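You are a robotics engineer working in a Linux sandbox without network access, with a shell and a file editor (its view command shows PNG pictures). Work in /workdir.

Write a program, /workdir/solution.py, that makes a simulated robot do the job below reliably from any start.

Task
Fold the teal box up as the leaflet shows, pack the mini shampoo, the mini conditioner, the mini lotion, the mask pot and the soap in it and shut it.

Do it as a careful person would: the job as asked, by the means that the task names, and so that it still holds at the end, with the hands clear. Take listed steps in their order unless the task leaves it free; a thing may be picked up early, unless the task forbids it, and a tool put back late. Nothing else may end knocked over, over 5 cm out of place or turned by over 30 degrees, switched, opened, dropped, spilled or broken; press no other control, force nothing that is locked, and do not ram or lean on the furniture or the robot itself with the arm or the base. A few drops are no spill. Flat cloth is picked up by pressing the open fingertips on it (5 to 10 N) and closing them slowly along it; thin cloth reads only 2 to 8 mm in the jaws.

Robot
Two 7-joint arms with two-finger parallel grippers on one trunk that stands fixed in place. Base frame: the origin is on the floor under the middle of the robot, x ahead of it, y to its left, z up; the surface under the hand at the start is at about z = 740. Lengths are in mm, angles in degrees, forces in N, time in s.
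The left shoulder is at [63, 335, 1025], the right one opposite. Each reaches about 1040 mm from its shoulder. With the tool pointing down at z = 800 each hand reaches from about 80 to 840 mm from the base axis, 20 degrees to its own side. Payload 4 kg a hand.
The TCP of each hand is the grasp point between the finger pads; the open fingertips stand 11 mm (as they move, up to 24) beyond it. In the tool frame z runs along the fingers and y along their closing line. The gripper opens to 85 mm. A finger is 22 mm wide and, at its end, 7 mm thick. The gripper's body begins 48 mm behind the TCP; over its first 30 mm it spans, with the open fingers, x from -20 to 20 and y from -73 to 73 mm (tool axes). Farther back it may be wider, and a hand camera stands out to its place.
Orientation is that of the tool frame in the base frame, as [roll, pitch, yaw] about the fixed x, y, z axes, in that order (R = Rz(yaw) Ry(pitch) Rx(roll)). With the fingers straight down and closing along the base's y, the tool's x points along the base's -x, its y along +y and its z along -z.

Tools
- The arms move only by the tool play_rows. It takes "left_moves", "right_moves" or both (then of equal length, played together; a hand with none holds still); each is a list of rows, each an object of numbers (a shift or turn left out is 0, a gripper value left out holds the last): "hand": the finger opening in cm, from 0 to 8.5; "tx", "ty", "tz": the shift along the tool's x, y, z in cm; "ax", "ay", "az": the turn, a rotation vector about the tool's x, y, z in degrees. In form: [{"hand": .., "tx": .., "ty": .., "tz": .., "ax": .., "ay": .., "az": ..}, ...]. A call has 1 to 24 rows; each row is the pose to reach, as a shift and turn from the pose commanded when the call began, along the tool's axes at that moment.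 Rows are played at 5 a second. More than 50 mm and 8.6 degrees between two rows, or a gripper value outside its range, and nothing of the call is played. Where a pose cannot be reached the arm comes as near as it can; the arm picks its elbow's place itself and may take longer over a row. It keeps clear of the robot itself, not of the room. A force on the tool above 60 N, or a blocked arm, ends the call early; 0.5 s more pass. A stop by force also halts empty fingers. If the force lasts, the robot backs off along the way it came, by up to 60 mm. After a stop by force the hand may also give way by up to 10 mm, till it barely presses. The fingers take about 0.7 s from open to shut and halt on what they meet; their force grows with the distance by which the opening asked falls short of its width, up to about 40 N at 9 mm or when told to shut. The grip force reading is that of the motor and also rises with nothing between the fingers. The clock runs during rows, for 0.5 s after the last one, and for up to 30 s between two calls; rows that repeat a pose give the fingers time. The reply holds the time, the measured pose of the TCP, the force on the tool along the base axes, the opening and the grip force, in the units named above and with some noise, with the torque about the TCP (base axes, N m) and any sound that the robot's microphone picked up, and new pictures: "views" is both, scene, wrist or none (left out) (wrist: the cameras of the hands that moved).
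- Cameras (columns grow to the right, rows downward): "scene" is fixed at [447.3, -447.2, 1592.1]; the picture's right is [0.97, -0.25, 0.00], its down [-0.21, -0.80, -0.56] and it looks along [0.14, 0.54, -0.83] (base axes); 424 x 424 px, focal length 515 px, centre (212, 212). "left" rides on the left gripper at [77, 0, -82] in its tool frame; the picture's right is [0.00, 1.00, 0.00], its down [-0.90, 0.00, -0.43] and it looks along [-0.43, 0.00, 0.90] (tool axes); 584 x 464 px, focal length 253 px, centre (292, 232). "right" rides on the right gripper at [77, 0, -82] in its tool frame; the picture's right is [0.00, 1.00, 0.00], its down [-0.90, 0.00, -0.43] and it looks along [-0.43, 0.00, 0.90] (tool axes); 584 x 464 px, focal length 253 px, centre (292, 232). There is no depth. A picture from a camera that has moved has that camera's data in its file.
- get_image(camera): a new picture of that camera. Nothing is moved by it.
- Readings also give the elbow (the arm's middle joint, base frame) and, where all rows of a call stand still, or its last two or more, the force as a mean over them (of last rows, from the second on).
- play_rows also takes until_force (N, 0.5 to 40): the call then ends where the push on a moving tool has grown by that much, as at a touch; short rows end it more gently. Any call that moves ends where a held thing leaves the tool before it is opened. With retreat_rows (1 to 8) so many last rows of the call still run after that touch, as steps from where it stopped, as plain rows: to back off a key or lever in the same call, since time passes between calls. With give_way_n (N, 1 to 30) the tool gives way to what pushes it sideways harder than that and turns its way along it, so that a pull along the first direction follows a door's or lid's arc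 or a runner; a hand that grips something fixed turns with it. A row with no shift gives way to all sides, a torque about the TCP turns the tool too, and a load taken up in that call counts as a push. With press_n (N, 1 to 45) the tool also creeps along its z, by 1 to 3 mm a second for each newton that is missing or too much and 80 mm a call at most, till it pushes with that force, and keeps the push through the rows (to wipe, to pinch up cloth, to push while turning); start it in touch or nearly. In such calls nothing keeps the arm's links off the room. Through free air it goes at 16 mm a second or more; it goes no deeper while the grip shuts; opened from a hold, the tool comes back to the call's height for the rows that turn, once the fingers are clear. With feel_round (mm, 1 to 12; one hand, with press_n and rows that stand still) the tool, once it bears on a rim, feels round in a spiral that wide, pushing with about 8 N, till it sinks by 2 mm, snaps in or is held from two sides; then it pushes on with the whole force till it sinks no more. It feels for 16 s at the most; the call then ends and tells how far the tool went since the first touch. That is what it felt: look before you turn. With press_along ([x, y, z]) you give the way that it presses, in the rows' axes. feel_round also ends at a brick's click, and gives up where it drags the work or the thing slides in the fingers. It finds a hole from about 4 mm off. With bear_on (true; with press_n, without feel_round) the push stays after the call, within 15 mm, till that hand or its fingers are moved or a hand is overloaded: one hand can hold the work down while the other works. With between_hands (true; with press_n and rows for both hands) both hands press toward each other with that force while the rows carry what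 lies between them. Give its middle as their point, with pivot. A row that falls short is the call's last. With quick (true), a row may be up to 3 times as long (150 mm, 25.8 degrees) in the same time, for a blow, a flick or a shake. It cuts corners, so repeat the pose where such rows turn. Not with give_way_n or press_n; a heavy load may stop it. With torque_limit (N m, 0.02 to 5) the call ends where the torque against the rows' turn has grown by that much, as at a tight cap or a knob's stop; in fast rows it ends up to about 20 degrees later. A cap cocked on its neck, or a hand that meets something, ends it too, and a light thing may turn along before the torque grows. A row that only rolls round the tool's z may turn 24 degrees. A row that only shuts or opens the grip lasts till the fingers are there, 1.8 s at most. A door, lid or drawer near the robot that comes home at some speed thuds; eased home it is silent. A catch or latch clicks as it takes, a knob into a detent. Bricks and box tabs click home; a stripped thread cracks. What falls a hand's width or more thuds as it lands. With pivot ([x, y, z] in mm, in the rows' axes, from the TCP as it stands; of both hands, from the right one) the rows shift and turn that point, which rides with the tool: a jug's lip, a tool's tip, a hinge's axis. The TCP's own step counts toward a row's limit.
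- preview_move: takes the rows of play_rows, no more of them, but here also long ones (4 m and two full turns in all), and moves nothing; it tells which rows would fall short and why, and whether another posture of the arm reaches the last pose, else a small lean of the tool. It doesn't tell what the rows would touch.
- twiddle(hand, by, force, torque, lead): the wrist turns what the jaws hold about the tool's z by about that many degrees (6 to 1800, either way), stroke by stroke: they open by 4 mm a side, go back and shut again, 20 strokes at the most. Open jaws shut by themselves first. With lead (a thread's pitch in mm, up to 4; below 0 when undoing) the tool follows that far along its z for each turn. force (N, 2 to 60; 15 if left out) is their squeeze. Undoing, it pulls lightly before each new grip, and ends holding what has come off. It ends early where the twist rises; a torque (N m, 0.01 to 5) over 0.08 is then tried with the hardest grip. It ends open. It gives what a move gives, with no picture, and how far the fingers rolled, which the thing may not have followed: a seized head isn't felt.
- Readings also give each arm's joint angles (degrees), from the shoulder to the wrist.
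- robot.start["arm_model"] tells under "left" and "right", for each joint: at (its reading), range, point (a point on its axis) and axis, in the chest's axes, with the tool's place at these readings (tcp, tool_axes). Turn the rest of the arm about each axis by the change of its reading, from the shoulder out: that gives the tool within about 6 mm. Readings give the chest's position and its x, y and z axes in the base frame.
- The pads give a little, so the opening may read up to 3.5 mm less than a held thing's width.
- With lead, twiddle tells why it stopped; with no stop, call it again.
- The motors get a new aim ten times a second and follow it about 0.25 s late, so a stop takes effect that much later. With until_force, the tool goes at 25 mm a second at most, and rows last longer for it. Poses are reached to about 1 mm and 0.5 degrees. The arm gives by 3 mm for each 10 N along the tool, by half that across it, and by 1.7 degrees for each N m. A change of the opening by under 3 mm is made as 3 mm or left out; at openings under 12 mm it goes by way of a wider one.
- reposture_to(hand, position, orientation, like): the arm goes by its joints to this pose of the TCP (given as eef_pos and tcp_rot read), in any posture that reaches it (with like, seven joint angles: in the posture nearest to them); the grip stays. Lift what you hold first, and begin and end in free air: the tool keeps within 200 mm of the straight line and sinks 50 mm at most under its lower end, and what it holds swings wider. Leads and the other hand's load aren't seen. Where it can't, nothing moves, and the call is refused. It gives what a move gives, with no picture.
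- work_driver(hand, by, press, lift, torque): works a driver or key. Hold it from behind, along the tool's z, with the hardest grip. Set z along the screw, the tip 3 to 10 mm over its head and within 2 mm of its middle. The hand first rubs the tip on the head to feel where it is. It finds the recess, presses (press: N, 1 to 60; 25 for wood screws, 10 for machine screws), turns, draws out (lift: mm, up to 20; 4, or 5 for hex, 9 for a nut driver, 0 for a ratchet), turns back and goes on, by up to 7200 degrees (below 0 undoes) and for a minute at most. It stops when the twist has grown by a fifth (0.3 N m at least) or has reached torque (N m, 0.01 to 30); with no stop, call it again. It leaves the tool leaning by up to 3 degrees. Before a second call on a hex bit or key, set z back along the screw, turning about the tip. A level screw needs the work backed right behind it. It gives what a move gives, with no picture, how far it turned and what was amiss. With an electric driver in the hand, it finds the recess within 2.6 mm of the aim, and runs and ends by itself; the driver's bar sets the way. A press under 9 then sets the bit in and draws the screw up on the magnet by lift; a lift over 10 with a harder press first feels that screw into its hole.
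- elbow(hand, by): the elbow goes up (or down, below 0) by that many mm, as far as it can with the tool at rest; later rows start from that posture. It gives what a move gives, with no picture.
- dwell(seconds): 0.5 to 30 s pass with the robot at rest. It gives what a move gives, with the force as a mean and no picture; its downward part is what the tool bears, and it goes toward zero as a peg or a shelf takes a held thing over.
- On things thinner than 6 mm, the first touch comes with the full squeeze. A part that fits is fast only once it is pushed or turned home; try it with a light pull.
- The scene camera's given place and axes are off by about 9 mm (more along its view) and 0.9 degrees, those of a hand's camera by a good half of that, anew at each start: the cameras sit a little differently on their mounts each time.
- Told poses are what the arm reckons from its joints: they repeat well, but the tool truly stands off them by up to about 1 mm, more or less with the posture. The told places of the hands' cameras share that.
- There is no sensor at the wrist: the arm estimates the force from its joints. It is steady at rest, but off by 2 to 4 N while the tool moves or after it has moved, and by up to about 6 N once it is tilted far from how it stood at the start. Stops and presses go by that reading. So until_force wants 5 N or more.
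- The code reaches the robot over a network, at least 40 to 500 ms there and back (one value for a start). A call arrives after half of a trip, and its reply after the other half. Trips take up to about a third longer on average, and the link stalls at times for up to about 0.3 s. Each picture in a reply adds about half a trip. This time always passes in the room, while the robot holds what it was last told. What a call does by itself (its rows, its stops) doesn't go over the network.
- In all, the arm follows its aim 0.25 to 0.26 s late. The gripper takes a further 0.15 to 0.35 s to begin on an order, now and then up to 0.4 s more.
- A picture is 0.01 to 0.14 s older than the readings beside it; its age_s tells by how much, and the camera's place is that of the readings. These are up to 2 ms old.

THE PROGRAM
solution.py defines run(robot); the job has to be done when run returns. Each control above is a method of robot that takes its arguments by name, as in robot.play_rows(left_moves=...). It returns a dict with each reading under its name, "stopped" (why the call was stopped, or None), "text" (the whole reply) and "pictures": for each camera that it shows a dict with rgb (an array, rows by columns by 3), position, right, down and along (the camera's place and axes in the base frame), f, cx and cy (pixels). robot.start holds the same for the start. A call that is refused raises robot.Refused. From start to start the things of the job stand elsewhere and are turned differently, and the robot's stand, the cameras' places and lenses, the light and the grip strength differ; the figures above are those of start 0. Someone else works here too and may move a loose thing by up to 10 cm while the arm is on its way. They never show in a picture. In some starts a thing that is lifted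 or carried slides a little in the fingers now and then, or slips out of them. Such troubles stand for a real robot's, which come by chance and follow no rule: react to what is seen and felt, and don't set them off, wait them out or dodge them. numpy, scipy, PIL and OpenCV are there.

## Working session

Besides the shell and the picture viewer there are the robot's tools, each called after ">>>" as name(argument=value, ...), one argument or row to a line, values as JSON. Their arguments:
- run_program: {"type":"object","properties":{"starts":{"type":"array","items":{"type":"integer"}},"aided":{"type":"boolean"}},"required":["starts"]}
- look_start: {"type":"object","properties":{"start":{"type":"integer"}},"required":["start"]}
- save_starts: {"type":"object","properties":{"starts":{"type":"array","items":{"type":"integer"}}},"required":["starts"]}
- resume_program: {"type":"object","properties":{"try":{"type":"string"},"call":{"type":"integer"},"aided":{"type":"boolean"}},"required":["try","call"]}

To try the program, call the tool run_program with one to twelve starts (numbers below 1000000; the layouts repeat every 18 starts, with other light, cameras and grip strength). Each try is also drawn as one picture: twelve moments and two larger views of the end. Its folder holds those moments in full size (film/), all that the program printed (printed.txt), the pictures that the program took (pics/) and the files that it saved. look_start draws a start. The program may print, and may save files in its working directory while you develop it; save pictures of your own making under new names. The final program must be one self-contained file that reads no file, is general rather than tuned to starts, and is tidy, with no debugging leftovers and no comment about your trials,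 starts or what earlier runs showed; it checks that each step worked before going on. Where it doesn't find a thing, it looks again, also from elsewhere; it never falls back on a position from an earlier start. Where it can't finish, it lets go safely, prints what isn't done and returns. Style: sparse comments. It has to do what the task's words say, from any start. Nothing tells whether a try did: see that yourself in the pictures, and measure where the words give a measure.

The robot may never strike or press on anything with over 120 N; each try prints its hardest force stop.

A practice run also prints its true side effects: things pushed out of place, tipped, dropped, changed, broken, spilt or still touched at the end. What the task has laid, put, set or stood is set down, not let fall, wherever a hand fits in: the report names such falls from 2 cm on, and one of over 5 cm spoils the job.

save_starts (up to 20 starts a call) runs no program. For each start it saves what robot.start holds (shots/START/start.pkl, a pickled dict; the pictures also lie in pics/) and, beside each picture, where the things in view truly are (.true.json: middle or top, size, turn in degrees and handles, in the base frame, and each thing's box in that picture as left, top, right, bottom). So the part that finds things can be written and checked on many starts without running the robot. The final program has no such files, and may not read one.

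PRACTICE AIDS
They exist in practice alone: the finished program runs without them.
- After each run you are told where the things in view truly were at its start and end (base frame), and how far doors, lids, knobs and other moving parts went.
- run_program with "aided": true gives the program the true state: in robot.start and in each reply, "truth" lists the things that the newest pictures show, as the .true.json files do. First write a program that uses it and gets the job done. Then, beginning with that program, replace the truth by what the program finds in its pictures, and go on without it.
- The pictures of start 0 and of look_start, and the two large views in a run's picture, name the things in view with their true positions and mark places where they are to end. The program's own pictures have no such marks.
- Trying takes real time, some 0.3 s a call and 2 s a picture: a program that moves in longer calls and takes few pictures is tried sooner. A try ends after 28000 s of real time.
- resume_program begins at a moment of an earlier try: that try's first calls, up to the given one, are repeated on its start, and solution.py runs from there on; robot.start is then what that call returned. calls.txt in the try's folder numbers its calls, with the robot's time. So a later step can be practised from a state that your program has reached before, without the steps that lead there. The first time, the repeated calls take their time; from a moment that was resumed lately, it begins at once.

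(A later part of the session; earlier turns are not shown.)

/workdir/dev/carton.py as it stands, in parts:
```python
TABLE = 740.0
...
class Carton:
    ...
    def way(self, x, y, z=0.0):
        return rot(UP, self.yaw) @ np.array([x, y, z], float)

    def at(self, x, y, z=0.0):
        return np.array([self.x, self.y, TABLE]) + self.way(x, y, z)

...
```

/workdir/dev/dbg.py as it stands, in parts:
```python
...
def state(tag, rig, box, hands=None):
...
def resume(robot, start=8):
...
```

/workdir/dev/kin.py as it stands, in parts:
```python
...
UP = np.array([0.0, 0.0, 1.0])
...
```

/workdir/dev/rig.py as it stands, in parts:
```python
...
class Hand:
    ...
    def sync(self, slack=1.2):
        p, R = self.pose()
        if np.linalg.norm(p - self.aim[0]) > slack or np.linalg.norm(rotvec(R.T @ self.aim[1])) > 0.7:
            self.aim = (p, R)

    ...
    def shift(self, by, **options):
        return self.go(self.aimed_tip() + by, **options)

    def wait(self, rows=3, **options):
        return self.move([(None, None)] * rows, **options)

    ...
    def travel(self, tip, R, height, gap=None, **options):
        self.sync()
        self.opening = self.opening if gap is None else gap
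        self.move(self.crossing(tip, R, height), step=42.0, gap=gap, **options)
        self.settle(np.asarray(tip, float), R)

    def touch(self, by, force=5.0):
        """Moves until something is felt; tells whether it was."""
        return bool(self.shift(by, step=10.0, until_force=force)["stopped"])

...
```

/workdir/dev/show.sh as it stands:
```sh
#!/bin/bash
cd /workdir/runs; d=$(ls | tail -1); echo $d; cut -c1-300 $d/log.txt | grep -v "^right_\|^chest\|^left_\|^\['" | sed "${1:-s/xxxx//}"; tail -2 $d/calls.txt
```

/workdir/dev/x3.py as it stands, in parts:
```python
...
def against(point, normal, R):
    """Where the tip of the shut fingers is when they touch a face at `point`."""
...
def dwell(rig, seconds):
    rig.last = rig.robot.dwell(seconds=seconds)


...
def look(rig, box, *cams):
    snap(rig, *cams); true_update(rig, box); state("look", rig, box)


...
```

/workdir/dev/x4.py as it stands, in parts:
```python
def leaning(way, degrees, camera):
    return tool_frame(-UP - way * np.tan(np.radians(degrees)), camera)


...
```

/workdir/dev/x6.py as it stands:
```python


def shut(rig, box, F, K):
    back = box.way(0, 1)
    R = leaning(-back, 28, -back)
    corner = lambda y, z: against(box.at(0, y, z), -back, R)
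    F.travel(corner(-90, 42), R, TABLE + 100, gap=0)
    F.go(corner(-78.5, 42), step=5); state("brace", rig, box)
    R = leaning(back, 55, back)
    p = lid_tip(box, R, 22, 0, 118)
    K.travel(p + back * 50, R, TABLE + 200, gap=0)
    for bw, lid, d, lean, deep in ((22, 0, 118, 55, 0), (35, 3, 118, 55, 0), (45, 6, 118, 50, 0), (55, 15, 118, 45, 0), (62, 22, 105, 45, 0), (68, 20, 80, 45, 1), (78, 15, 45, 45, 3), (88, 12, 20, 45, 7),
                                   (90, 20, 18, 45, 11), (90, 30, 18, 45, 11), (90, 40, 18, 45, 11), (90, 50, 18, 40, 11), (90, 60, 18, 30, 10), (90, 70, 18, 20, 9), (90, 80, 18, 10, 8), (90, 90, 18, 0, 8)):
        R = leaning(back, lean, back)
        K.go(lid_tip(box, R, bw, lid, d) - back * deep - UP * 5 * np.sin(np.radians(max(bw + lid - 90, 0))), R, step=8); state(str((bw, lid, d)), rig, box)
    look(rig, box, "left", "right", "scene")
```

```bash
/workdir/dev/show.sh 's/\(fw\|iw\|lfe\|rfe\|ls\|rs\|rbe\)=[0-9]* //g'
```

```text
034_start8
resume           t=503 box=[450.0, 78.0, 741.0],177.0,0 lbe=84 lf=103 wt=90 |l [ -1.  -72.7  73.4] F[0.7 0.8 0.5] |r [-111.6  338.3  182.1] F[-0.2 -0.   0.7]
brace            t=509 box=[450.0, 77.0, 742.0],177.0,0 lbe=84 lf=103 wt=90 |l [  0.2 -87.7  35.7] F[ 2.1 -1.5 -1. ] |r [-111.6  338.3  182. ] F[-1.2 -0.4 -0.1]
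(22, 0, 118)     t=519 box=[450.0, 77.0, 741.0],177.0,0 llw=90 l=5 lf=103 rlw=99 wt=90 |l [  0.2 -87.8  35.9] F[ 2.2 -2.  -0.3] |r [  0.1 235.2  51.8] F[-2.8  1.5  1.6]
(35, 3, 118)     t=521 box=[450.0, 77.0, 741.0],177.0,0 llw=90 l=5 lf=103 rlw=99 wt=90 |l [  0.2 -87.7  35.9] F[ 2.1 -1.9 -0.2] |r [  0.4 214.7  91.6] F[-2.6  0.2  0.6]
(45, 6, 118)     t=523 box=[450.0, 77.0, 742.0],177.0,0 llw=90 l=6 lf=103 rlw=99 wt=90 |l [  0.2 -87.7  35.9] F[ 1.7 -2.  -0.4] |r [  0.1 193.6 118. ] F[-2.6 -0.1  2.4]
(55, 15, 118)    t=525 box=[450.0, 77.0, 743.0],177.0,1 llw=90 l=8 lf=103 rlw=99 wt=90 |l [  0.2 -88.   35.9] F[ 1.7 -2.2 -0.8] |r [ -0.3 154.1 145.5] F[-2.7  2.6  0.6]
(62, 22, 105)    t=527 box=[450.0, 78.0, 742.0],177.0,0 bw=70 llw=90 l=10 lf=103 rlw=99 wt=90 |l [  0.2 -88.1  35.9] F[ 1.8 -2.5 -0.5] |r [  0.5 120.1 142.9] F[-1.7  3.2  2.1]
(68, 20, 80)     t=528 box=[450.0, 78.0, 742.0],177.0,0 bw=74 llw=90 l=11 lf=103 rlw=99 wt=90 |l [  0.2 -87.9  35.9] F[ 1.9 -2.3 -0.4] |r [ -0.1 106.3 121.1] F[-2.7  2.5  3.5]
(78, 15, 45)     t=530 box=[450.0, 78.0, 741.0],177.0,0 bw=82 l=11 lf=103 rlw=99 wt=90 |l [  0.2 -88.1  35.9] F[ 2.  -2.7 -0.3] |r [-0.1 91.5 88.7] F[-2.   2.5  3.5]
(88, 12, 20)     t=531 box=[450.0, 79.0, 741.0],177.0,0 bw=90 lbe=90 l=15 lf=103 wt=90 |l [ -0.3 -89.3  35.8] F[ 2.  -4.8 -0.8] |r [-0.4 78.2 66.3] F[-2.2  6.1  6.6]
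(90, 20, 18)     t=532 box=[451.0, 81.0, 741.0],177.0,0 bw=91 lbe=90 l=31 lf=103 wt=90 |l [ -0.5 -90.3  35.8] F[ 1.5 -5.8 -1.2] |r [-0.8 71.2 63.8] F[-1.6  8.7  8.6]
(90, 30, 18)     t=533 box=[451.0, 81.0, 741.0],177.0,0 bw=90 lbe=90 l=42 lf=103 wt=90 |l [ -0.5 -90.3  35.8] F[ 1.5 -5.8 -1.2] |r [-0.8 67.6 61.6] F[-0.6  7.7  7.8]
(90, 40, 18)     t=534 box=[451.0, 83.0, 741.0],177.0,0 bw=91 lbe=90 l=44 lf=103 wt=90 |l [ -1.  -92.8  35.7] F[ 1.2 -9.7 -0.7] |r [-1.5 63.3 62.1] F[-0.7 11.5  6.4]
(90, 50, 18)     t=535 box=[452.0, 85.0, 741.0],177.0,0 bw=91 lbe=92 l=50 lf=103 wt=90 |l [ -1.5 -94.5  35.7] F[  1.7 -11.9  -0.1] |r [-1.3 59.1 62.6] F[-0.3 14.2  7.1]
(90, 60, 18)     t=536 box=[452.0, 85.0, 741.0],177.0,0 bw=91 lbe=94 l=60 lf=103 wt=90 |l [ -1.7 -94.4  35.7] F[  1.2 -11.3  -0.9] |r [-1.4 56.4 61.2] F[-1.2 10.6  9. ]
(90, 70, 18)     t=537 box=[452.0, 84.0, 741.0],177.0,0 bw=91 lbe=94 l=70 lf=103 wt=90 |l [ -1.5 -93.8  35.8] F[  0.8 -10.3  -0.9] |r [-1.4 54.2 59.6] F[ 0.4  9.7 10.2]
(90, 80, 18)     t=538 box=[451.0, 83.0, 741.0],177.0,0 bw=91 lbe=94 l=80 lf=103 wt=90 |l [ -1.5 -92.7  35.6] F[ 1.1 -9.2 -0.7] |r [-1.1 53.  56.8] F[-0.3  7.5 11. ]
(90, 90, 18)     t=539 box=[451.0, 82.0, 741.0],177.0,0 bw=90 lbe=91 l=89 lf=103 wt=90 |l [ -1.1 -91.8  35.6] F[ 1.  -7.6 -0.3] |r [-0.9 51.1 54.3] F[-0.6  5.1  9.5]
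look             t=539 box=[451.0, 82.0, 741.0],177.0,0 bw=90 llw=90 l=89 lf=103 rlw=99 wt=90 |l [ -0.3 -87.8  35.6] F[ 1.  -7.6 -0.3] |r [-0.1 55.1 54.3] F[-0.6  5.1  9.5]
337 539.0 s get_image
338 539.2 s get_image
```

```bash
cd /workdir/dev; cat > r.py <<'EOF'


def run(robot):
    rig, box = resume(robot)
    F, K = rig.left, rig.right
    back = box.way(0, 1)
    K.shift(back * 4); state("eased", rig, box)
    for i in range(6):
        K.shift(UP * 2 + back * 1); state("up", rig, box)
    K.shift(UP * 60); state("K off", rig, box)
    F.shift(-back * 15); dwell(rig, 5)
    look(rig, box, "left", "right", "scene")
    dwell(rig, 20)
    look(rig, box, "left", "right", "scene")
EOF
./mk.sh kin.py rig.py carton.py dbg.py x3.py x4.py x5.py x6.py r.py
```

```text
(no output)
```

>>> resume_program(
  try="034_start8",
  call=338,
  aided=true,
)

```text
start 8: the program ran to its end; ended at 576 s after 21 calls; force stops 0; side effects: gift pack lid is still touched; picture: runs/035_start8/film.png
truly, at the start (base frame, mm): teal box middle [466.0, 74.0, 741.0], turned 177.0 degrees; mini shampoo middle [488.0, 313.0, 750.0], turned 100.0 degrees; teal box inside top [466.0, 72.0, 743.0], turned 177.0 degrees; mini conditioner middle [642.0, 406.0, 750.0], turned 118.0 degrees; mini lotion middle [642.0, -330.0, 750.0], turned 2.0 degrees; mask pot middle [451.0, 391.0, 751.0], turned 144.0 degrees; soap middle [347.0, -370.0, 750.0], turned -76.0 degrees; teal box left lid wing middle [587.0, -135.0, 741.0], turned to 0.0 degrees (shut 90.0, open 0.0); teal box lid middle [456.0, -125.0, 741.0], turned to 0.0 degrees (shut 90.0, open 0.0); teal box lid flap middle [451.0, -218.0, 741.0], turned to 0.0 degrees (shut 90.0, open 0.0); teal box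 inner wall middle [474.0, 233.0, 741.0], turned to -0.0 degrees (shut 90.0, open 0.0); teal box back wall middle [461.0, -29.0, 741.0], turned to -0.0 degrees (shut 90.0, open 0.0); teal box left back ear middle [603.0, -35.0, 741.0], turned to 0.0 degrees (shut 90.0, open 0.0); teal box wall top middle [473.0, 205.0, 741.0], turned to -0.0 degrees (shut 90.0, open 0.0); teal box front wall middle [471.0, 176.0, 741.0], turned to -0.0 degrees (shut 90.0, open 0.0); teal box right front ear middle [329.0, 183.0, 741.0], turned to -0.0 degrees (shut 90.0, open 0.0)
truly, at the end (base frame, mm): teal box middle [450.0, 77.0, 741.0], turned 177.0 degrees; mini shampoo middle [488.0, 313.0, 750.0], turned 100.0 degrees; teal box inside top [450.0, 76.0, 743.0], turned 177.0 degrees; mini conditioner middle [642.0, 406.0, 750.0], turned 118.0 degrees; mask pot middle [451.0, 391.0, 751.0], turned 144.0 degrees; soap middle [347.0, -370.0, 750.0], turned -76.0 degrees; teal box lid middle [447.0, 21.0, 848.0], turned to 57.0 degrees (shut 90.0, open 0.0); teal box wall top middle [454.0, 151.0, 793.0], turned to 89.7 degrees (shut 90.0, open 0.0); teal box front wall middle [454.0, 154.0, 767.0], turned to 89.4 degrees (shut 90.0, open 0.0); teal box lid flap middle [450.0, 76.0, 892.0], turned to 102.5 degrees (shut 90.0, open 0.0); teal box right lid wing middle [339.0, 44.0, 840.0], turned to 99.2 degrees (shut 90.0, open 0.0); teal box back wall middle [445.0, -9.0, 765.0], turned to 67.1 degrees (shut 90.0, open 0.0); teal box left lid wing middle [560.0, 33.0, 840.0], turned to 90.2 degrees (shut 90.0, open 0.0); teal box right back ear middle [358.0, 8.0, 767.0], turned to 87.9 degrees (shut 90.0, open 0.0); teal box left back ear middle [534.0, -1.0, 767.0], turned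 to 87.9 degrees (shut 90.0, open 0.0); teal box left side middle [566.0, 72.0, 767.0], turned to 89.2 degrees (shut 90.0, open 0.0)
truly, parts that move: teal box left lid wing turns from 90 (shut) to 0 (open) degrees: 0 at the start, 0 to 90.2 on the way, 90.2 at the end; teal box lid turns from 90 (shut) to 0 (open) degrees: 0 at the start, 0 to 89.3 on the way, 57 at the end; teal box lid flap turns from 90 (shut) to 0 (open) degrees: 0 at the start, 0 to 102.8 on the way, 102.5 at the end; teal box inner wall turns from 90 (shut) to 0 (open) degrees: -0 at the start, -0 to 89.4 on the way, 89.4 at the end; teal box back wall turns from 90 (shut) to 0 (open) degrees: -0 at the start, -0 to 90.7 on the way, 67.1 at the end; teal box left back ear turns from 90 (shut) to 0 (open) degrees: 0 at the start, 0 to 94 on the way, 87.9 at the end; teal box wall top turns from 90 (shut) to 0 (open) degrees: -0 at the start, -0 to 90 on the way, 89.7 at the end; teal box front wall turns from 90 (shut) to 0 (open) degrees: -0 at the start, -0 to 90.5 on the way, 89.4 at the end
```

```bash
/workdir/dev/show.sh 's/\(fw\|iw\|lfe\|rfe\|ls\|rs\|rbe\)=[0-9]* //g'
```

```text
035_start8
resume           t=540 box=[451.0, 82.0, 741.0],177.0,0 bw=90 llw=90 l=89 lf=102 rlw=99 wt=90 |l [ -0.2 -87.7  35.7] F[ 0.8 -7.4 -0.7] |r [-0.2 55.5 54.1] F[-0.4  5.2  9.6]
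eased            t=542 box=[451.0, 80.0, 741.0],177.0,0 bw=90 llw=90 l=89 lf=102 rlw=99 wt=90 |l [  0.2 -86.   35.7] F[ 1.2 -5.1 -0.8] |r [-0.1 57.3 54. ] F[-1.8  0.9 10. ]
up               t=543 box=[450.0, 80.0, 741.0],177.0,0 bw=90 llw=90 l=89 lf=102 rlw=99 wt=90 |l [  0.4 -85.1  35.5] F[ 1.3 -4.2 -0.8] |r [-0.1 58.2 54.1] F[-1.5  0.6  6.8]
up               t=544 box=[450.0, 78.0, 741.0],177.0,0 bw=90 llw=90 l=89 lf=102 rlw=99 wt=90 |l [  0.8 -84.   35.9] F[ 1.5 -3.3 -0.7] |r [ 0.6 59.4 54.3] F[-2.1  0.6  3.5]
up               t=544 box=[449.0, 77.0, 741.0],177.0,0 bw=90 llw=90 l=87 lf=102 rlw=99 wt=90 |l [  0.9 -83.5  36. ] F[ 1.1 -1.7 -0.6] |r [ 1.1 60.9 56.1] F[-0.9 -0.2  1.7]
up               t=545 box=[449.0, 77.0, 741.0],177.0,0 bw=88 llw=90 l=84 lf=102 rlw=99 wt=90 |l [  0.8 -83.8  35.9] F[ 0.9 -1.6 -0.6] |r [ 1.1 62.1 58.3] F[-0.2  0.2  0.9]
up               t=546 box=[450.0, 77.0, 741.0],177.0,0 bw=88 llw=90 l=82 lf=102 rlw=99 wt=90 |l [  0.8 -83.8  35.9] F[ 0.9 -1.6 -0.6] |r [ 0.9 63.3 60. ] F[-0.1  0.6  0.7]
up               t=547 box=[450.0, 77.0, 741.0],177.0,0 bw=86 llw=90 l=79 lf=102 rlw=99 wt=90 |l [  0.7 -83.7  35.9] F[ 0.9 -1.6 -0.6] |r [ 0.5 64.4 62. ] F[-0.6  1.6 -0.3]
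K off            t=548 box=[450.0, 77.0, 741.0],177.0,0 bw=67 llw=90 l=57 lf=102 rlw=99 wt=90 |l [  0.7 -83.8  35.9] F[ 0.7 -2.1 -0.7] |r [  1.4  64.2 121.9] F[-1.4 -0.3 -0.4]
look             t=554 box=[450.0, 77.0, 741.0],177.0,0 bw=67 lbe=88 llw=90 l=57 lf=102 rlw=99 wt=90 |l [   0.1 -103.4   35.8] F[ 0.7 -0.5 -0.5] |r [  0.5  59.5 121.5] F[-1.6 -0.1 -0.7]
look             t=575 box=[450.0, 77.0, 741.0],177.0,0 bw=67 lbe=88 llw=90 l=57 lf=102 rlw=99 wt=90 |l [   0.1 -103.4   35.8] F[ 0.7 -0.4 -0.4] |r [  0.5  59.5 121.5] F[-1.4 -0.3 -0.7]
358 575.6 s get_image
359 575.8 s get_image
```

```bash
cd /workdir/dev; cat > r.py <<'EOF'


def run(robot):
    rig, box = resume(robot)
    F, K = rig.left, rig.right
    back = box.way(0, 1)
    K.shift(back * 3); state("eased", rig, box)
    F.shift(-back * 15); F.sync(); state("unbraced", rig, box)
    R = leaning(-back, 25, -back)
    F.travel(against(box.at(0, -60, 66), UP, R), R, TABLE + 80)
    F.touch(-25 * UP); state("touch", rig, box)
    for f in (10, 20, 30, 42):
        F.wait(6, press_n=f, press_along=list(R.T @ -UP), bear_on=True); state("press %d" % f, rig, box)
    K.shift(60 * UP + back * 30); state("K off", rig, box)
    F.sync(); F.shift(20 * UP); F.shift(60 * UP - back * 100); state("F off", rig, box)
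    dwell(rig, 10); state("later", rig, box)
    look(rig, box, "left", "right", "scene")
EOF
./mk.sh kin.py rig.py carton.py dbg.py x3.py x4.py x5.py x6.py r.py
```

```text
(no output)
```

>>> resume_program(
  try="034_start8",
  call=338,
  aided=true,
)

```text
start 8: the program ran to its end; ended at 568 s after 19 calls; force stops 0; side effects: gift pack lid is still touched; picture: runs/036_start8/film.png
truly, at the start (base frame, mm): teal box middle [466.0, 74.0, 741.0], turned 177.0 degrees; mini shampoo middle [488.0, 313.0, 750.0], turned 100.0 degrees; teal box inside top [466.0, 72.0, 743.0], turned 177.0 degrees; mini conditioner middle [642.0, 406.0, 750.0], turned 118.0 degrees; mini lotion middle [642.0, -330.0, 750.0], turned 2.0 degrees; mask pot middle [451.0, 391.0, 751.0], turned 144.0 degrees; soap middle [347.0, -370.0, 750.0], turned -76.0 degrees; teal box left lid wing middle [587.0, -135.0, 741.0], turned to 0.0 degrees (shut 90.0, open 0.0); teal box lid middle [456.0, -125.0, 741.0], turned to 0.0 degrees (shut 90.0, open 0.0); teal box lid flap middle [451.0, -218.0, 741.0], turned to 0.0 degrees (shut 90.0, open 0.0); teal box inner wall middle [474.0, 233.0, 741.0], turned to -0.0 degrees (shut 90.0, open 0.0); teal box back wall middle [461.0, -29.0, 741.0], turned to -0.0 degrees (shut 90.0, open 0.0); teal box left back ear middle [603.0, -35.0, 741.0], turned to 0.0 degrees (shut 90.0, open 0.0); teal box wall top middle [473.0, 205.0, 741.0], turned to -0.0 degrees (shut 90.0, open 0.0); teal box front wall middle [471.0, 176.0, 741.0], turned to -0.0 degrees (shut 90.0, open 0.0); teal box right front ear middle [329.0, 183.0, 741.0], turned to -0.0 degrees (shut 90.0, open 0.0)
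truly, at the end (base frame, mm): teal box middle [451.0, 85.0, 741.0], turned 177.0 degrees; mini shampoo middle [488.0, 313.0, 750.0], turned 100.0 degrees; teal box inside top [451.0, 83.0, 743.0], turned 177.0 degrees; mini conditioner middle [642.0, 406.0, 750.0], turned 118.0 degrees; mini lotion middle [642.0, -330.0, 750.0], turned 2.0 degrees; mask pot middle [451.0, 391.0, 751.0], turned 144.0 degrees; soap middle [347.0, -370.0, 750.0], turned -76.0 degrees; teal box lid middle [447.0, 8.0, 850.0], turned to 56.6 degrees (shut 90.0, open 0.0); teal box lid flap middle [449.0, 53.0, 903.0], turned to 102.5 degrees (shut 90.0, open 0.0); teal box back wall middle [446.0, -6.0, 763.0], turned to 56.2 degrees (shut 90.0, open 0.0); teal box wall top middle [455.0, 158.0, 793.0], turned to 89.6 degrees (shut 90.0, open 0.0); teal box right lid wing middle [339.0, 32.0, 845.0], turned to 99.2 degrees (shut 90.0, open 0.0); teal box left lid wing middle [560.0, 21.0, 845.0], turned to 90.2 degrees (shut 90.0, open 0.0); teal box front wall middle [455.0, 162.0, 767.0], turned to 89.4 degrees (shut 90.0, open 0.0); teal box left back ear middle [535.0, 6.0, 767.0], turned to 87.3 degrees (shut 90.0, open 0.0); teal box right back ear middle [359.0, 15.0, 767.0], turned to 87.3 degrees (shut 90.0, open 0.0)
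truly, parts that move: teal box left lid wing turns from 90 (shut) to 0 (open) degrees: 0 at the start, 0 to 90.2 on the way, 90.2 at the end; teal box lid turns from 90 (shut) to 0 (open) degrees: 0 at the start, 0 to 92.9 on the way, 56.6 at the end; teal box lid flap turns from 90 (shut) to 0 (open) degrees: 0 at the start, 0 to 104.3 on the way, 102.5 at the end; teal box inner wall turns from 90 (shut) to 0 (open) degrees: -0 at the start, -0 to -0 on the way, -0 at the end; teal box back wall turns from 90 (shut) to 0 (open) degrees: -0 at the start, -0 to 90.5 on the way, 56.2 at the end; teal box left back ear turns from 90 (shut) to 0 (open) degrees: 0 at the start, 0 to 87.3 on the way, 87.3 at the end; teal box wall top turns from 90 (shut) to 0 (open) degrees: -0 at the start, -0 to 89.8 on the way, 89.6 at the end; teal box front wall turns from 90 (shut) to 0 (open) degrees: -0 at the start, -0 to 90.5 on the way, 89.4 at the end
```

```bash
/workdir/dev/show.sh 's/\(fw\|iw\|lfe\|rfe\|ls\|rs\|rbe\)=[0-9]* //g'
```

```text
036_start8
resume           t=540 box=[451.0, 82.0, 741.0],177.0,0 bw=90 llw=90 l=89 lf=102 rlw=99 wt=90 |l [ -0.2 -87.7  35.7] F[ 0.8 -7.3 -0.7] |r [-0.2 55.5 54.1] F[-0.4  5.2  9.6]
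eased            t=542 box=[451.0, 81.0, 741.0],177.0,0 bw=90 llw=90 l=89 lf=102 rlw=99 wt=90 |l [ -0.1 -86.5  35.5] F[ 0.9 -6.  -0.8] |r [-0.1 56.8 54.1] F[-1.8  2.4  8.8]
unbraced         t=543 box=[451.0, 81.0, 741.0],177.0,0 bw=90 llw=90 l=90 lf=102 rlw=99 wt=90 |l [  0.6 -98.2  36.3] F[ 1.7 -1.1 -0.9] |r [-0.  56.7 53.8] F[-1.3  2.5  8.8]
touch            t=546 box=[451.0, 81.0, 741.0],177.0,0 bw=90 llw=90 l=93 lf=103 rlw=99 wt=90 |l [ -0.1 -50.2  51.2] F[ 1.2 -0.5  1.5] |r [ 0.6 55.8 53.4] F[-1.2  0.3  2.3]
press 10         t=548 box=[451.0, 81.0, 741.0],177.0,0 bw=90 llw=90 l=93 lf=103 rlw=99 wt=90 |l [ -0.2 -50.1  50.8] F[ 3.  -0.9  9.3] |r [-0.2 56.9 53.5] F[-2.1  1.   1.4]
press 20         t=550 box=[451.0, 81.0, 741.0],177.0,0 bw=90 llw=90 l=93 lf=103 rlw=99 wt=90 |l [ -0.2 -50.2  50.6] F[ 5.2 -1.9 19.8] |r [ 0.  56.8 53.5] F[-1.7  0.8  1.2]
press 30         t=552 box=[451.0, 81.0, 741.0],177.0,0 bw=90 llw=90 l=93 lf=104 rlw=99 wt=90 |l [ -0.4 -50.2  50.4] F[ 7.  -2.6 28.8] |r [ 0.2 56.9 53.5] F[-1.8  0.9  0.9]
press 42         t=554 box=[451.0, 81.0, 741.0],177.0,0 bw=90 llw=90 l=93 lf=104 rlw=99 wt=90 |l [ -0.4 -50.2  50.2] F[ 8.9 -2.4 41.3] |r [ 0.3 56.9 53.6] F[-1.7  0.8  0.8]
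K off            t=555 box=[451.0, 81.0, 741.0],177.0,0 bw=90 llw=90 l=93 lf=104 rlw=99 wt=90 |l [ -0.5 -50.2  50.2] F[ 8.8 -2.4 41.5] |r [  0.7  85.9 113.1] F[-1.   0.8  0.2]
F off            t=557 box=[451.0, 85.0, 741.0],177.0,0 bw=56 llw=90 l=57 lf=102 rlw=99 wt=90 |l [  -0.7 -150.9  111.2] F[-0.1  1.7 -0.5] |r [ -0.6  85.7 112.8] F[-0.5  0.7  0.3]
later            t=568 box=[451.0, 85.0, 741.0],177.0,0 bw=56 llw=90 l=57 lf=102 rlw=99 wt=90 |l [  -0.8 -150.4  110.9] F[-0.   2.1 -0.5] |r [ -0.6  85.7 112.7] F[-0.5  0.6  0.3]
look             t=568 box=[451.0, 85.0, 741.0],177.0,0 bw=56 lbe=87 llw=90 l=57 lf=102 rlw=99 wt=90 |l [  -1.  -147.4  110.9] F[-0.   2.1 -0.5] |r [ -0.7  88.7 112.7] F[-0.5  0.6  0.3]
356 568.2 s get_image
357 568.3 s get_image
```

```bash
cd /workdir; ls; ls dev; ls runs | tail -5; cat dev/mk.sh; cat dev/show.sh; wc -l dev/*.py
```

```text
__pycache__
dev
pics
runs
shots
solution.py
start0
base0.py
carton.py
dbg.py
e1.py
e2.py
e3.py
e4.py
e5.py
kin.py
mk.sh
r.py
rect.py
rig.py
show.sh
t1.py
x1.py
x2.py
x3.py
x4.py
x5.py
x6.py
032_start8
033_start8
034_start8
035_start8
036_start8
#!/bin/bash
cd /workdir/dev; cat "$@" > ../solution.py; python3 -m py_compile ../solution.py
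#!/bin/bash
cd /workdir/runs; d=$(ls | tail -1); echo $d; cut -c1-300 $d/log.txt | grep -v "^right_\|^chest\|^left_\|^\['" | sed "${1:-s/xxxx//}"; tail -2 $d/calls.txt
   81 dev/base0.py
   60 dev/carton.py
   39 dev/dbg.py
    9 dev/e1.py
   31 dev/e2.py
   31 dev/e3.py
   30 dev/e4.py
   33 dev/e5.py
   78 dev/kin.py
   17 dev/r.py
   10 dev/rect.py
  159 dev/rig.py
   15 dev/t1.py
  104 dev/x1.py
   21 dev/x2.py
  136 dev/x3.py
   65 dev/x4.py
   62 dev/x5.py
   16 dev/x6.py
  997 total
```

```bash
cd /workdir/dev; cat kin.py rig.py carton.py dbg.py
```

```text
import numpy as np
import cv2
from scipy.spatial.transform import Rotation

HANDS = ("left", "right")
UP = np.array([0.0, 0.0, 1.0])


def unit(v):
    v = np.asarray(v, float)
    return v / np.linalg.norm(v)


def rot(axis, degrees):
    return cv2.Rodrigues(unit(axis) * np.radians(degrees))[0]


def rotvec(R):
    return np.degrees(Rotation.from_matrix(R).as_rotvec())


def from_rotvec(w):
    return cv2.Rodrigues(np.radians(np.asarray(w, float)))[0]


def wrap(degrees):
    return (degrees + 180.0) % 360.0 - 180.0


def tool_frame(along, camera):
    """Tool axes with the fingers along `along` and the camera on the side `camera`."""
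    z = unit(along)
    x = unit(np.asarray(camera, float) - z * np.dot(camera, z))
    return np.column_stack([x, np.cross(z, x), z])


def tip_length(gap):
    """How far the fingertips stand beyond the TCP at this opening."""
    return 11.2 + 0.885 * (np.sqrt(57.15 ** 2 - (gap / 2 - 4.9) ** 2) - 43.04)


class Chain:
    """Kinematics of one arm."""

    def __init__(self, model, chest, axes):
        axes = np.array(axes, float).T
        self.at = np.array(model["at"], float)
        self.range = np.array(model["range"], float)
        self.point = np.array(model["point"]) @ axes.T + chest
        self.axis = np.array([unit(axes @ a) for a in model["axis"]])
        self.tcp = axes @ model["tcp"] + chest
        self.tool = Rotation.from_matrix(axes @ np.array(model["tool_axes"]).T).as_matrix()

    def forward(self, q):
        R, t = np.eye(3), np.zeros(3)
        points, axes = np.zeros((7, 3)), np.zeros((7, 3))
        for i in range(7):
            points[i], axes[i] = R @ self.point[i] + t, R @ self.axis[i]
            turn = from_rotvec(axes[i] * (q[i] - self.at[i]))
            R, t = turn @ R, turn @ (t - points[i]) + points[i]
        return R @ self.tcp + t, R @ self.tool, points, axes

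    def solve(self, p, R, q, rounds=40):
        """The joint angles nearest to q for a pose, limits aside, and the error left (mm)."""
        q = np.array(q, float)
        for _ in range(rounds):
            p1, R1, points, axes = self.forward(q)
            e = np.r_[(p - p1) / 300.0, np.radians(rotvec(R @ R1.T))]
            size = np.linalg.norm(e)
            if size < 1e-3:
                break
            J = np.vstack([np.cross(axes, p1 - points).T / 300.0, axes.T])
            step = J.T @ np.linalg.solve(J @ J.T + 2e-3 * np.eye(6), e * min(1.0, 0.3 / size))
            q += np.degrees(step)
        return q, 300.0 * size

    def margin(self, q):
        return np.minimum(q - self.range[:, 0], self.range[:, 1] - q)


class Trouble(Exception):
    pass


class Hand:
    """One arm: its readings, and the pose it was last told to take."""

    def __init__(self, rig, name):
        start = rig.robot.start
        self.rig, self.name = rig, name
        self.side = 1.0 if name == "left" else -1.0
        self.chain = Chain(start["arm_model"][name], np.array(start["chest position"]), start["chest axes"])
        self.aim = self.pose()
        self.opening = min(self.read("finger_gap"), 85.0)
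        self.bearing = False

    def read(self, what):
        return np.array(self.rig.last[f"{self.name}_{what}"], float)

    def pose(self):
        return self.read("eef_pos"), Rotation.from_euler("xyz", self.read("tcp_rot"), degrees=True).as_matrix()

    def tip(self):
        p, R = self.pose()
        return p + R[:, 2] * tip_length(self.opening)

    def aimed_tip(self):
        return self.aim[0] + self.aim[1][:, 2] * tip_length(self.opening)

    def sync(self, slack=1.2):
        p, R = self.pose()
        if np.linalg.norm(p - self.aim[0]) > slack or np.linalg.norm(rotvec(R.T @ self.aim[1])) > 0.7:
            self.aim = (p, R)

    def rows(self, way, step=40.0, turn=8.0):
        """Cuts a way of (fingertip, orientation) points into rows of TCP poses."""
        tip, R = self.aimed_tip(), self.aim[1]
        length, out = tip_length(self.opening), []
        for goal, G in way:
            goal, G = tip if goal is None else np.asarray(goal, float), R if G is None else G
            w = rotvec(G @ R.T)
            n = int(np.ceil(max(np.linalg.norm(goal - tip) / step, np.linalg.norm(w) / turn, 1.0) - 1e-6))
            for k in np.arange(1, n + 1) / n:
                Rk = from_rotvec(w * k) @ R
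                out.append((tip + (goal - tip) * k - Rk[:, 2] * length, Rk))
            tip, R = goal, G
        return out

    def move(self, way, step=40.0, turn=8.0, gap=None, **options):
        self.opening = self.opening if gap is None else gap
        return self.rig.play({self: self.rows(way, step, turn)}, {self: gap}, **options)

    def go(self, tip=None, R=None, **options):
        return self.move([(tip, R)], **options)

    def shift(self, by, **options):
        return self.go(self.aimed_tip() + by, **options)

    def wait(self, rows=3, **options):
        return self.move([(None, None)] * rows, **options)

    def settle(self, tip, R=None):
        """Moves in free air until the measured fingertip is at `tip`."""
        R = self.aim[1] if R is None else R
        for _ in range(3):
            self.sync()
            if np.linalg.norm(self.tip() - tip) < 1.2:
                return
            self.go(tip, R, step=15.0)
        if np.linalg.norm(self.tip() - tip) > 4.0:
            raise Trouble(f"the {self.name} hand cannot reach {np.round(tip)}")

    def trace(self, rows, q=None):
        """Joint angles along the rows, and their least margin to a limit (negative: out of reach)."""
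        q = self.read("joint angles") if q is None else q
        least = 180.0
        for p, R in rows:
            q, error = self.chain.solve(p, R, q)
            least = min(least, self.chain.margin(q).min() if error < 2.0 else -error)
        return q, least

    def crossing(self, tip, R, height):
        """A way over `height` to a pose, turning the wrist whichever way its joints allow."""
        start, R0 = self.aimed_tip(), self.aim[1]
        a, b = start.copy(), np.array(tip, float)
        a[2], b[2] = max(a[2], height), max(b[2], height)
        yaw = lambda M: np.degrees(np.arctan2(M[1, 0], M[0, 0]))
        short = wrap(yaw(R) - yaw(R0))
        best = None
        for spin in (short, short - np.copysign(360.0, short)):
            tilt = rotvec(rot(UP, -spin) @ R @ R0.T)
            n = int(abs(spin) // 60) + 1
            way = [(a, R0)] * int(a[2] > start[2] + 1)
            way += [(a + (b - a) * k, rot(UP, spin * k) @ from_rotvec(tilt * k) @ R0) for k in np.arange(1, n + 1) / n]
            way += [(tip, R)] * int(b[2] > tip[2] + 1)
            least = self.trace(self.rows(way, 80.0, 20.0))[1]
            if best is None or least > best[0]:
                best = (least, way)
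            if least > 5.0:
                break
        return best[1]

    def travel(self, tip, R, height, gap=None, **options):
        self.sync()
        self.opening = self.opening if gap is None else gap
        self.move(self.crossing(tip, R, height), step=42.0, gap=gap, **options)
        self.settle(np.asarray(tip, float), R)

    def touch(self, by, force=5.0):
        """Moves until something is felt; tells whether it was."""
        return bool(self.shift(by, step=10.0, until_force=force)["stopped"])

    def bear(self, force, lean=(0.0, 0.0, 0.0)):
        """Presses straight down and keeps doing so; `lean` is the sideways push wanted."""
        rest = self.read("force")
        down = list(self.aim[1].T @ -UP)
        self.wait(4, press_n=force, press_along=down, bear_on=True)
        for _ in range(2):
            drag = (self.read("force") - rest + lean) * [1, 1, 0]
            if np.linalg.norm(drag) < 2.5:
                break
            self.move([(self.aimed_tip() + drag / 2.2, None), (None, None)], press_n=force, press_along=down, bear_on=True)
        self.bearing = True


class Rig:
    def __init__(self, robot):
        self.robot, self.last = robot, robot.start
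        self.left, self.right = Hand(self, "left"), Hand(self, "right")
        self.hands = (self.left, self.right)

    def play(self, rows, gaps=None, views=None, **options):
        total = max(len(r) for r in rows.values())
        rows = {hand: r + r[-1:] * (total - len(r)) for hand, r in rows.items()}
        for first in range(0, total, 24):
            call = dict(options)
            for hand, poses in rows.items():
                p0, R0 = hand.aim
                gap = (gaps or {}).get(hand)
                moves = []
                for p, R in poses[first:first + 24]:
                    values = np.r_[R0.T @ (p - p0) / 10.0, rotvec(R0.T @ R)]
                    moves.append({k: round(float(v), 3) for k, v in zip(("tx", "ty", "tz", "ax", "ay", "az"), values)})
                    if gap is not None:
                        moves[-1]["hand"] = round(gap / 10.0, 2)
                call[hand.name + "_moves"] = moves
            if views and first + 24 >= total:
                call["views"] = views
            self.last = self.robot.play_rows(**call)
            stopped = self.last["stopped"]
            for hand, poses in rows.items():
                hand.bearing = False
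                hand.aim = hand.pose() if stopped or "press_n" in options else poses[first:first + 24][-1]
            if stopped:
                if "as much as was asked" not in stopped: log("STOP", stopped)
                break
        return self.last


TABLE = 740.0
CARD = 3.0


def mirrored(half):
    return half + [(-x, y) for x, y in reversed(half)]


def panel_table():
    """name: (parent, a point of its crease, the way it reaches out when flat, outline), in the flat blank."""
    panels = {
        "base": (None, (0, 0), (0, 1), mirrored([(116.5, -76.5), (116.5, 76.5)])),
        "front wall": ("base", (0, -76.5), (0, -1), mirrored([(116.0, -127.7), (116.0, -76.5)])),
        "wall top": ("front wall", (0, -127.7), (0, -1), mirrored([(112.0, -134.5), (112.0, -127.7)])),
        "inner wall": ("wall top", (0, -134.5), (0, -1), mirrored([(110.0, -182.0), (112.0, -134.5)])),
        "back wall": ("base", (0, 76.5), (0, 1), mirrored([(114.5, 76.5), (114.5, 127.5)])),
        "lid": ("back wall", (0, 127.5), (0, 1), mirrored([(112.3, 127.5), (112.3, 270.6)])),
        "lid flap": ("lid", (0, 270.6), (0, 1), mirrored([(106.0, 270.6), (95.0, 314.0)])),
    }
    for name, s in (("right", 1), ("left", -1)):
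        flip = lambda points: [(s * x, y) for x, y in points][::s]
        panels[f"{name} side"] = ("base", (s * 116.5, 0), (s, 0), flip([(116.5, -73), (167.5, -73), (167.5, 73), (116.5, 73)]))
        ear = [(119.5, 73), (166, 73), (166, 112), (156, 131.5), (119.5, 131.5)]
        panels[f"{name} back ear"] = (f"{name} side", (s * 142.5, 73), (0, 1), flip(ear))
        panels[f"{name} front ear"] = (f"{name} side", (s * 142.5, -73), (0, -1), flip([(x, -y) for x, y in ear[::-1]]))
        wing = [(112.3, 134), (122, 137), (135, 148), (154, 180), (154, 247), (112.3, 264)]
        panels[f"{name} lid wing"] = ("lid", (s * 112.3, 199), (s, 0), flip(wing))
    return panels


PANELS = panel_table()


class Carton:
    """The box: where it lies and how far each crease is folded."""

    def __init__(self, x, y, yaw):
        self.x, self.y, self.yaw = x, y, yaw
        self.angle = dict.fromkeys(PANELS, 0.0)

    def way(self, x, y, z=0.0):
        return rot(UP, self.yaw) @ np.array([x, y, z], float)

    def at(self, x, y, z=0.0):
        return np.array([self.x, self.y, TABLE]) + self.way(x, y, z)

    def local(self, p):
        return (np.asarray(p) - self.at(0, 0)) @ rot(UP, self.yaw)

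    def placing(self, name, angles=None):
        """Rotation and shift that take a point of the flat blank (mid-card at z = 0) to the room."""
        if name == "base":
            return rot(UP, self.yaw), self.at(0, 0, CARD / 2)
        parent, crease, out, _ = PANELS[name]
        R, t = self.placing(parent, angles)
        turn = rot([out[1], -out[0], 0], (angles or {}).get(name, self.angle[name]))
        crease = np.array([*crease, 0.0])
        return R @ turn, t + R @ (crease - turn @ crease)


np.set_printoptions(precision=1, suppress=True, linewidth=250)
_LOG = open("log.txt", "w")
def log(*a): print(*a, file=_LOG, flush=True)
def truth(r): return {t["name"]: t for t in r.get("truth", [])}
SHORT = {k: "".join(w[0] for w in k.split()) for k in PANELS}
def true_update(rig, box):
    T = truth(rig.last)
    if "teal box" in T:
        box.x, box.y = T["teal box"]["centre"][:2]; box.yaw = T["teal box"]["yaw"]
    for k, v in T.items():
        if "now" in v: box.angle[k[9:]] = v["now"]
def state(tag, rig, box, hands=None):
    T = truth(rig.last); b = T.get("teal box", {})
    s = f"{tag:16s} t={rig.last['time']:.0f} box={b.get('centre')},{b.get('yaw')},{b.get('tilt')} "
    s += " ".join(f"{SHORT[k[9:]]}={v['now']:.0f}" for k, v in sorted(T.items()) if "now" in v and abs(v["now"]) >= 0.5)
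    for h in hands or rig.hands:
        s += f" |{h.name[0]} {box.local(h.tip())} F{rot(UP, box.yaw).T @ h.read('force')}"
    snd = [l for l in rig.last["text"].split("\n") if not l.startswith(("left_", "right_", "time", "chest", "left joints", "right joints", "taken", "stopped"))]
    snd += [f"{k}={v}" for k, v in rig.last.items() if not k.startswith(("left", "right", "time", "chest", "text", "pictures", "truth", "stopped", "arm_model", "taken", "heard"))]
    log(s, *snd)
def snap(rig, *cams):
    for c in cams or ("scene",): rig.last = {**rig.last, **rig.robot.get_image(camera=c)}
def resume(robot, start=8):
    import pickle
    log(list(robot.start.keys()))
    first = dict(robot.start)
    if "arm_model" not in first:
        first["arm_model"] = pickle.load(open(f"/workdir/shots/{start}/start.pkl", "rb"))["arm_model"]
    first.update(robot.dwell(seconds=0.5))
    robot.start = first
    rig = Rig(robot); box = Carton(0, 0, 0)
    for h in rig.hands:
        if h.opening < 3: h.opening = 0.0
    for c in ("left", "right", "scene"):
        snap(rig, c); true_update(rig, box)
    state("resume", rig, box)
    return rig, box
```

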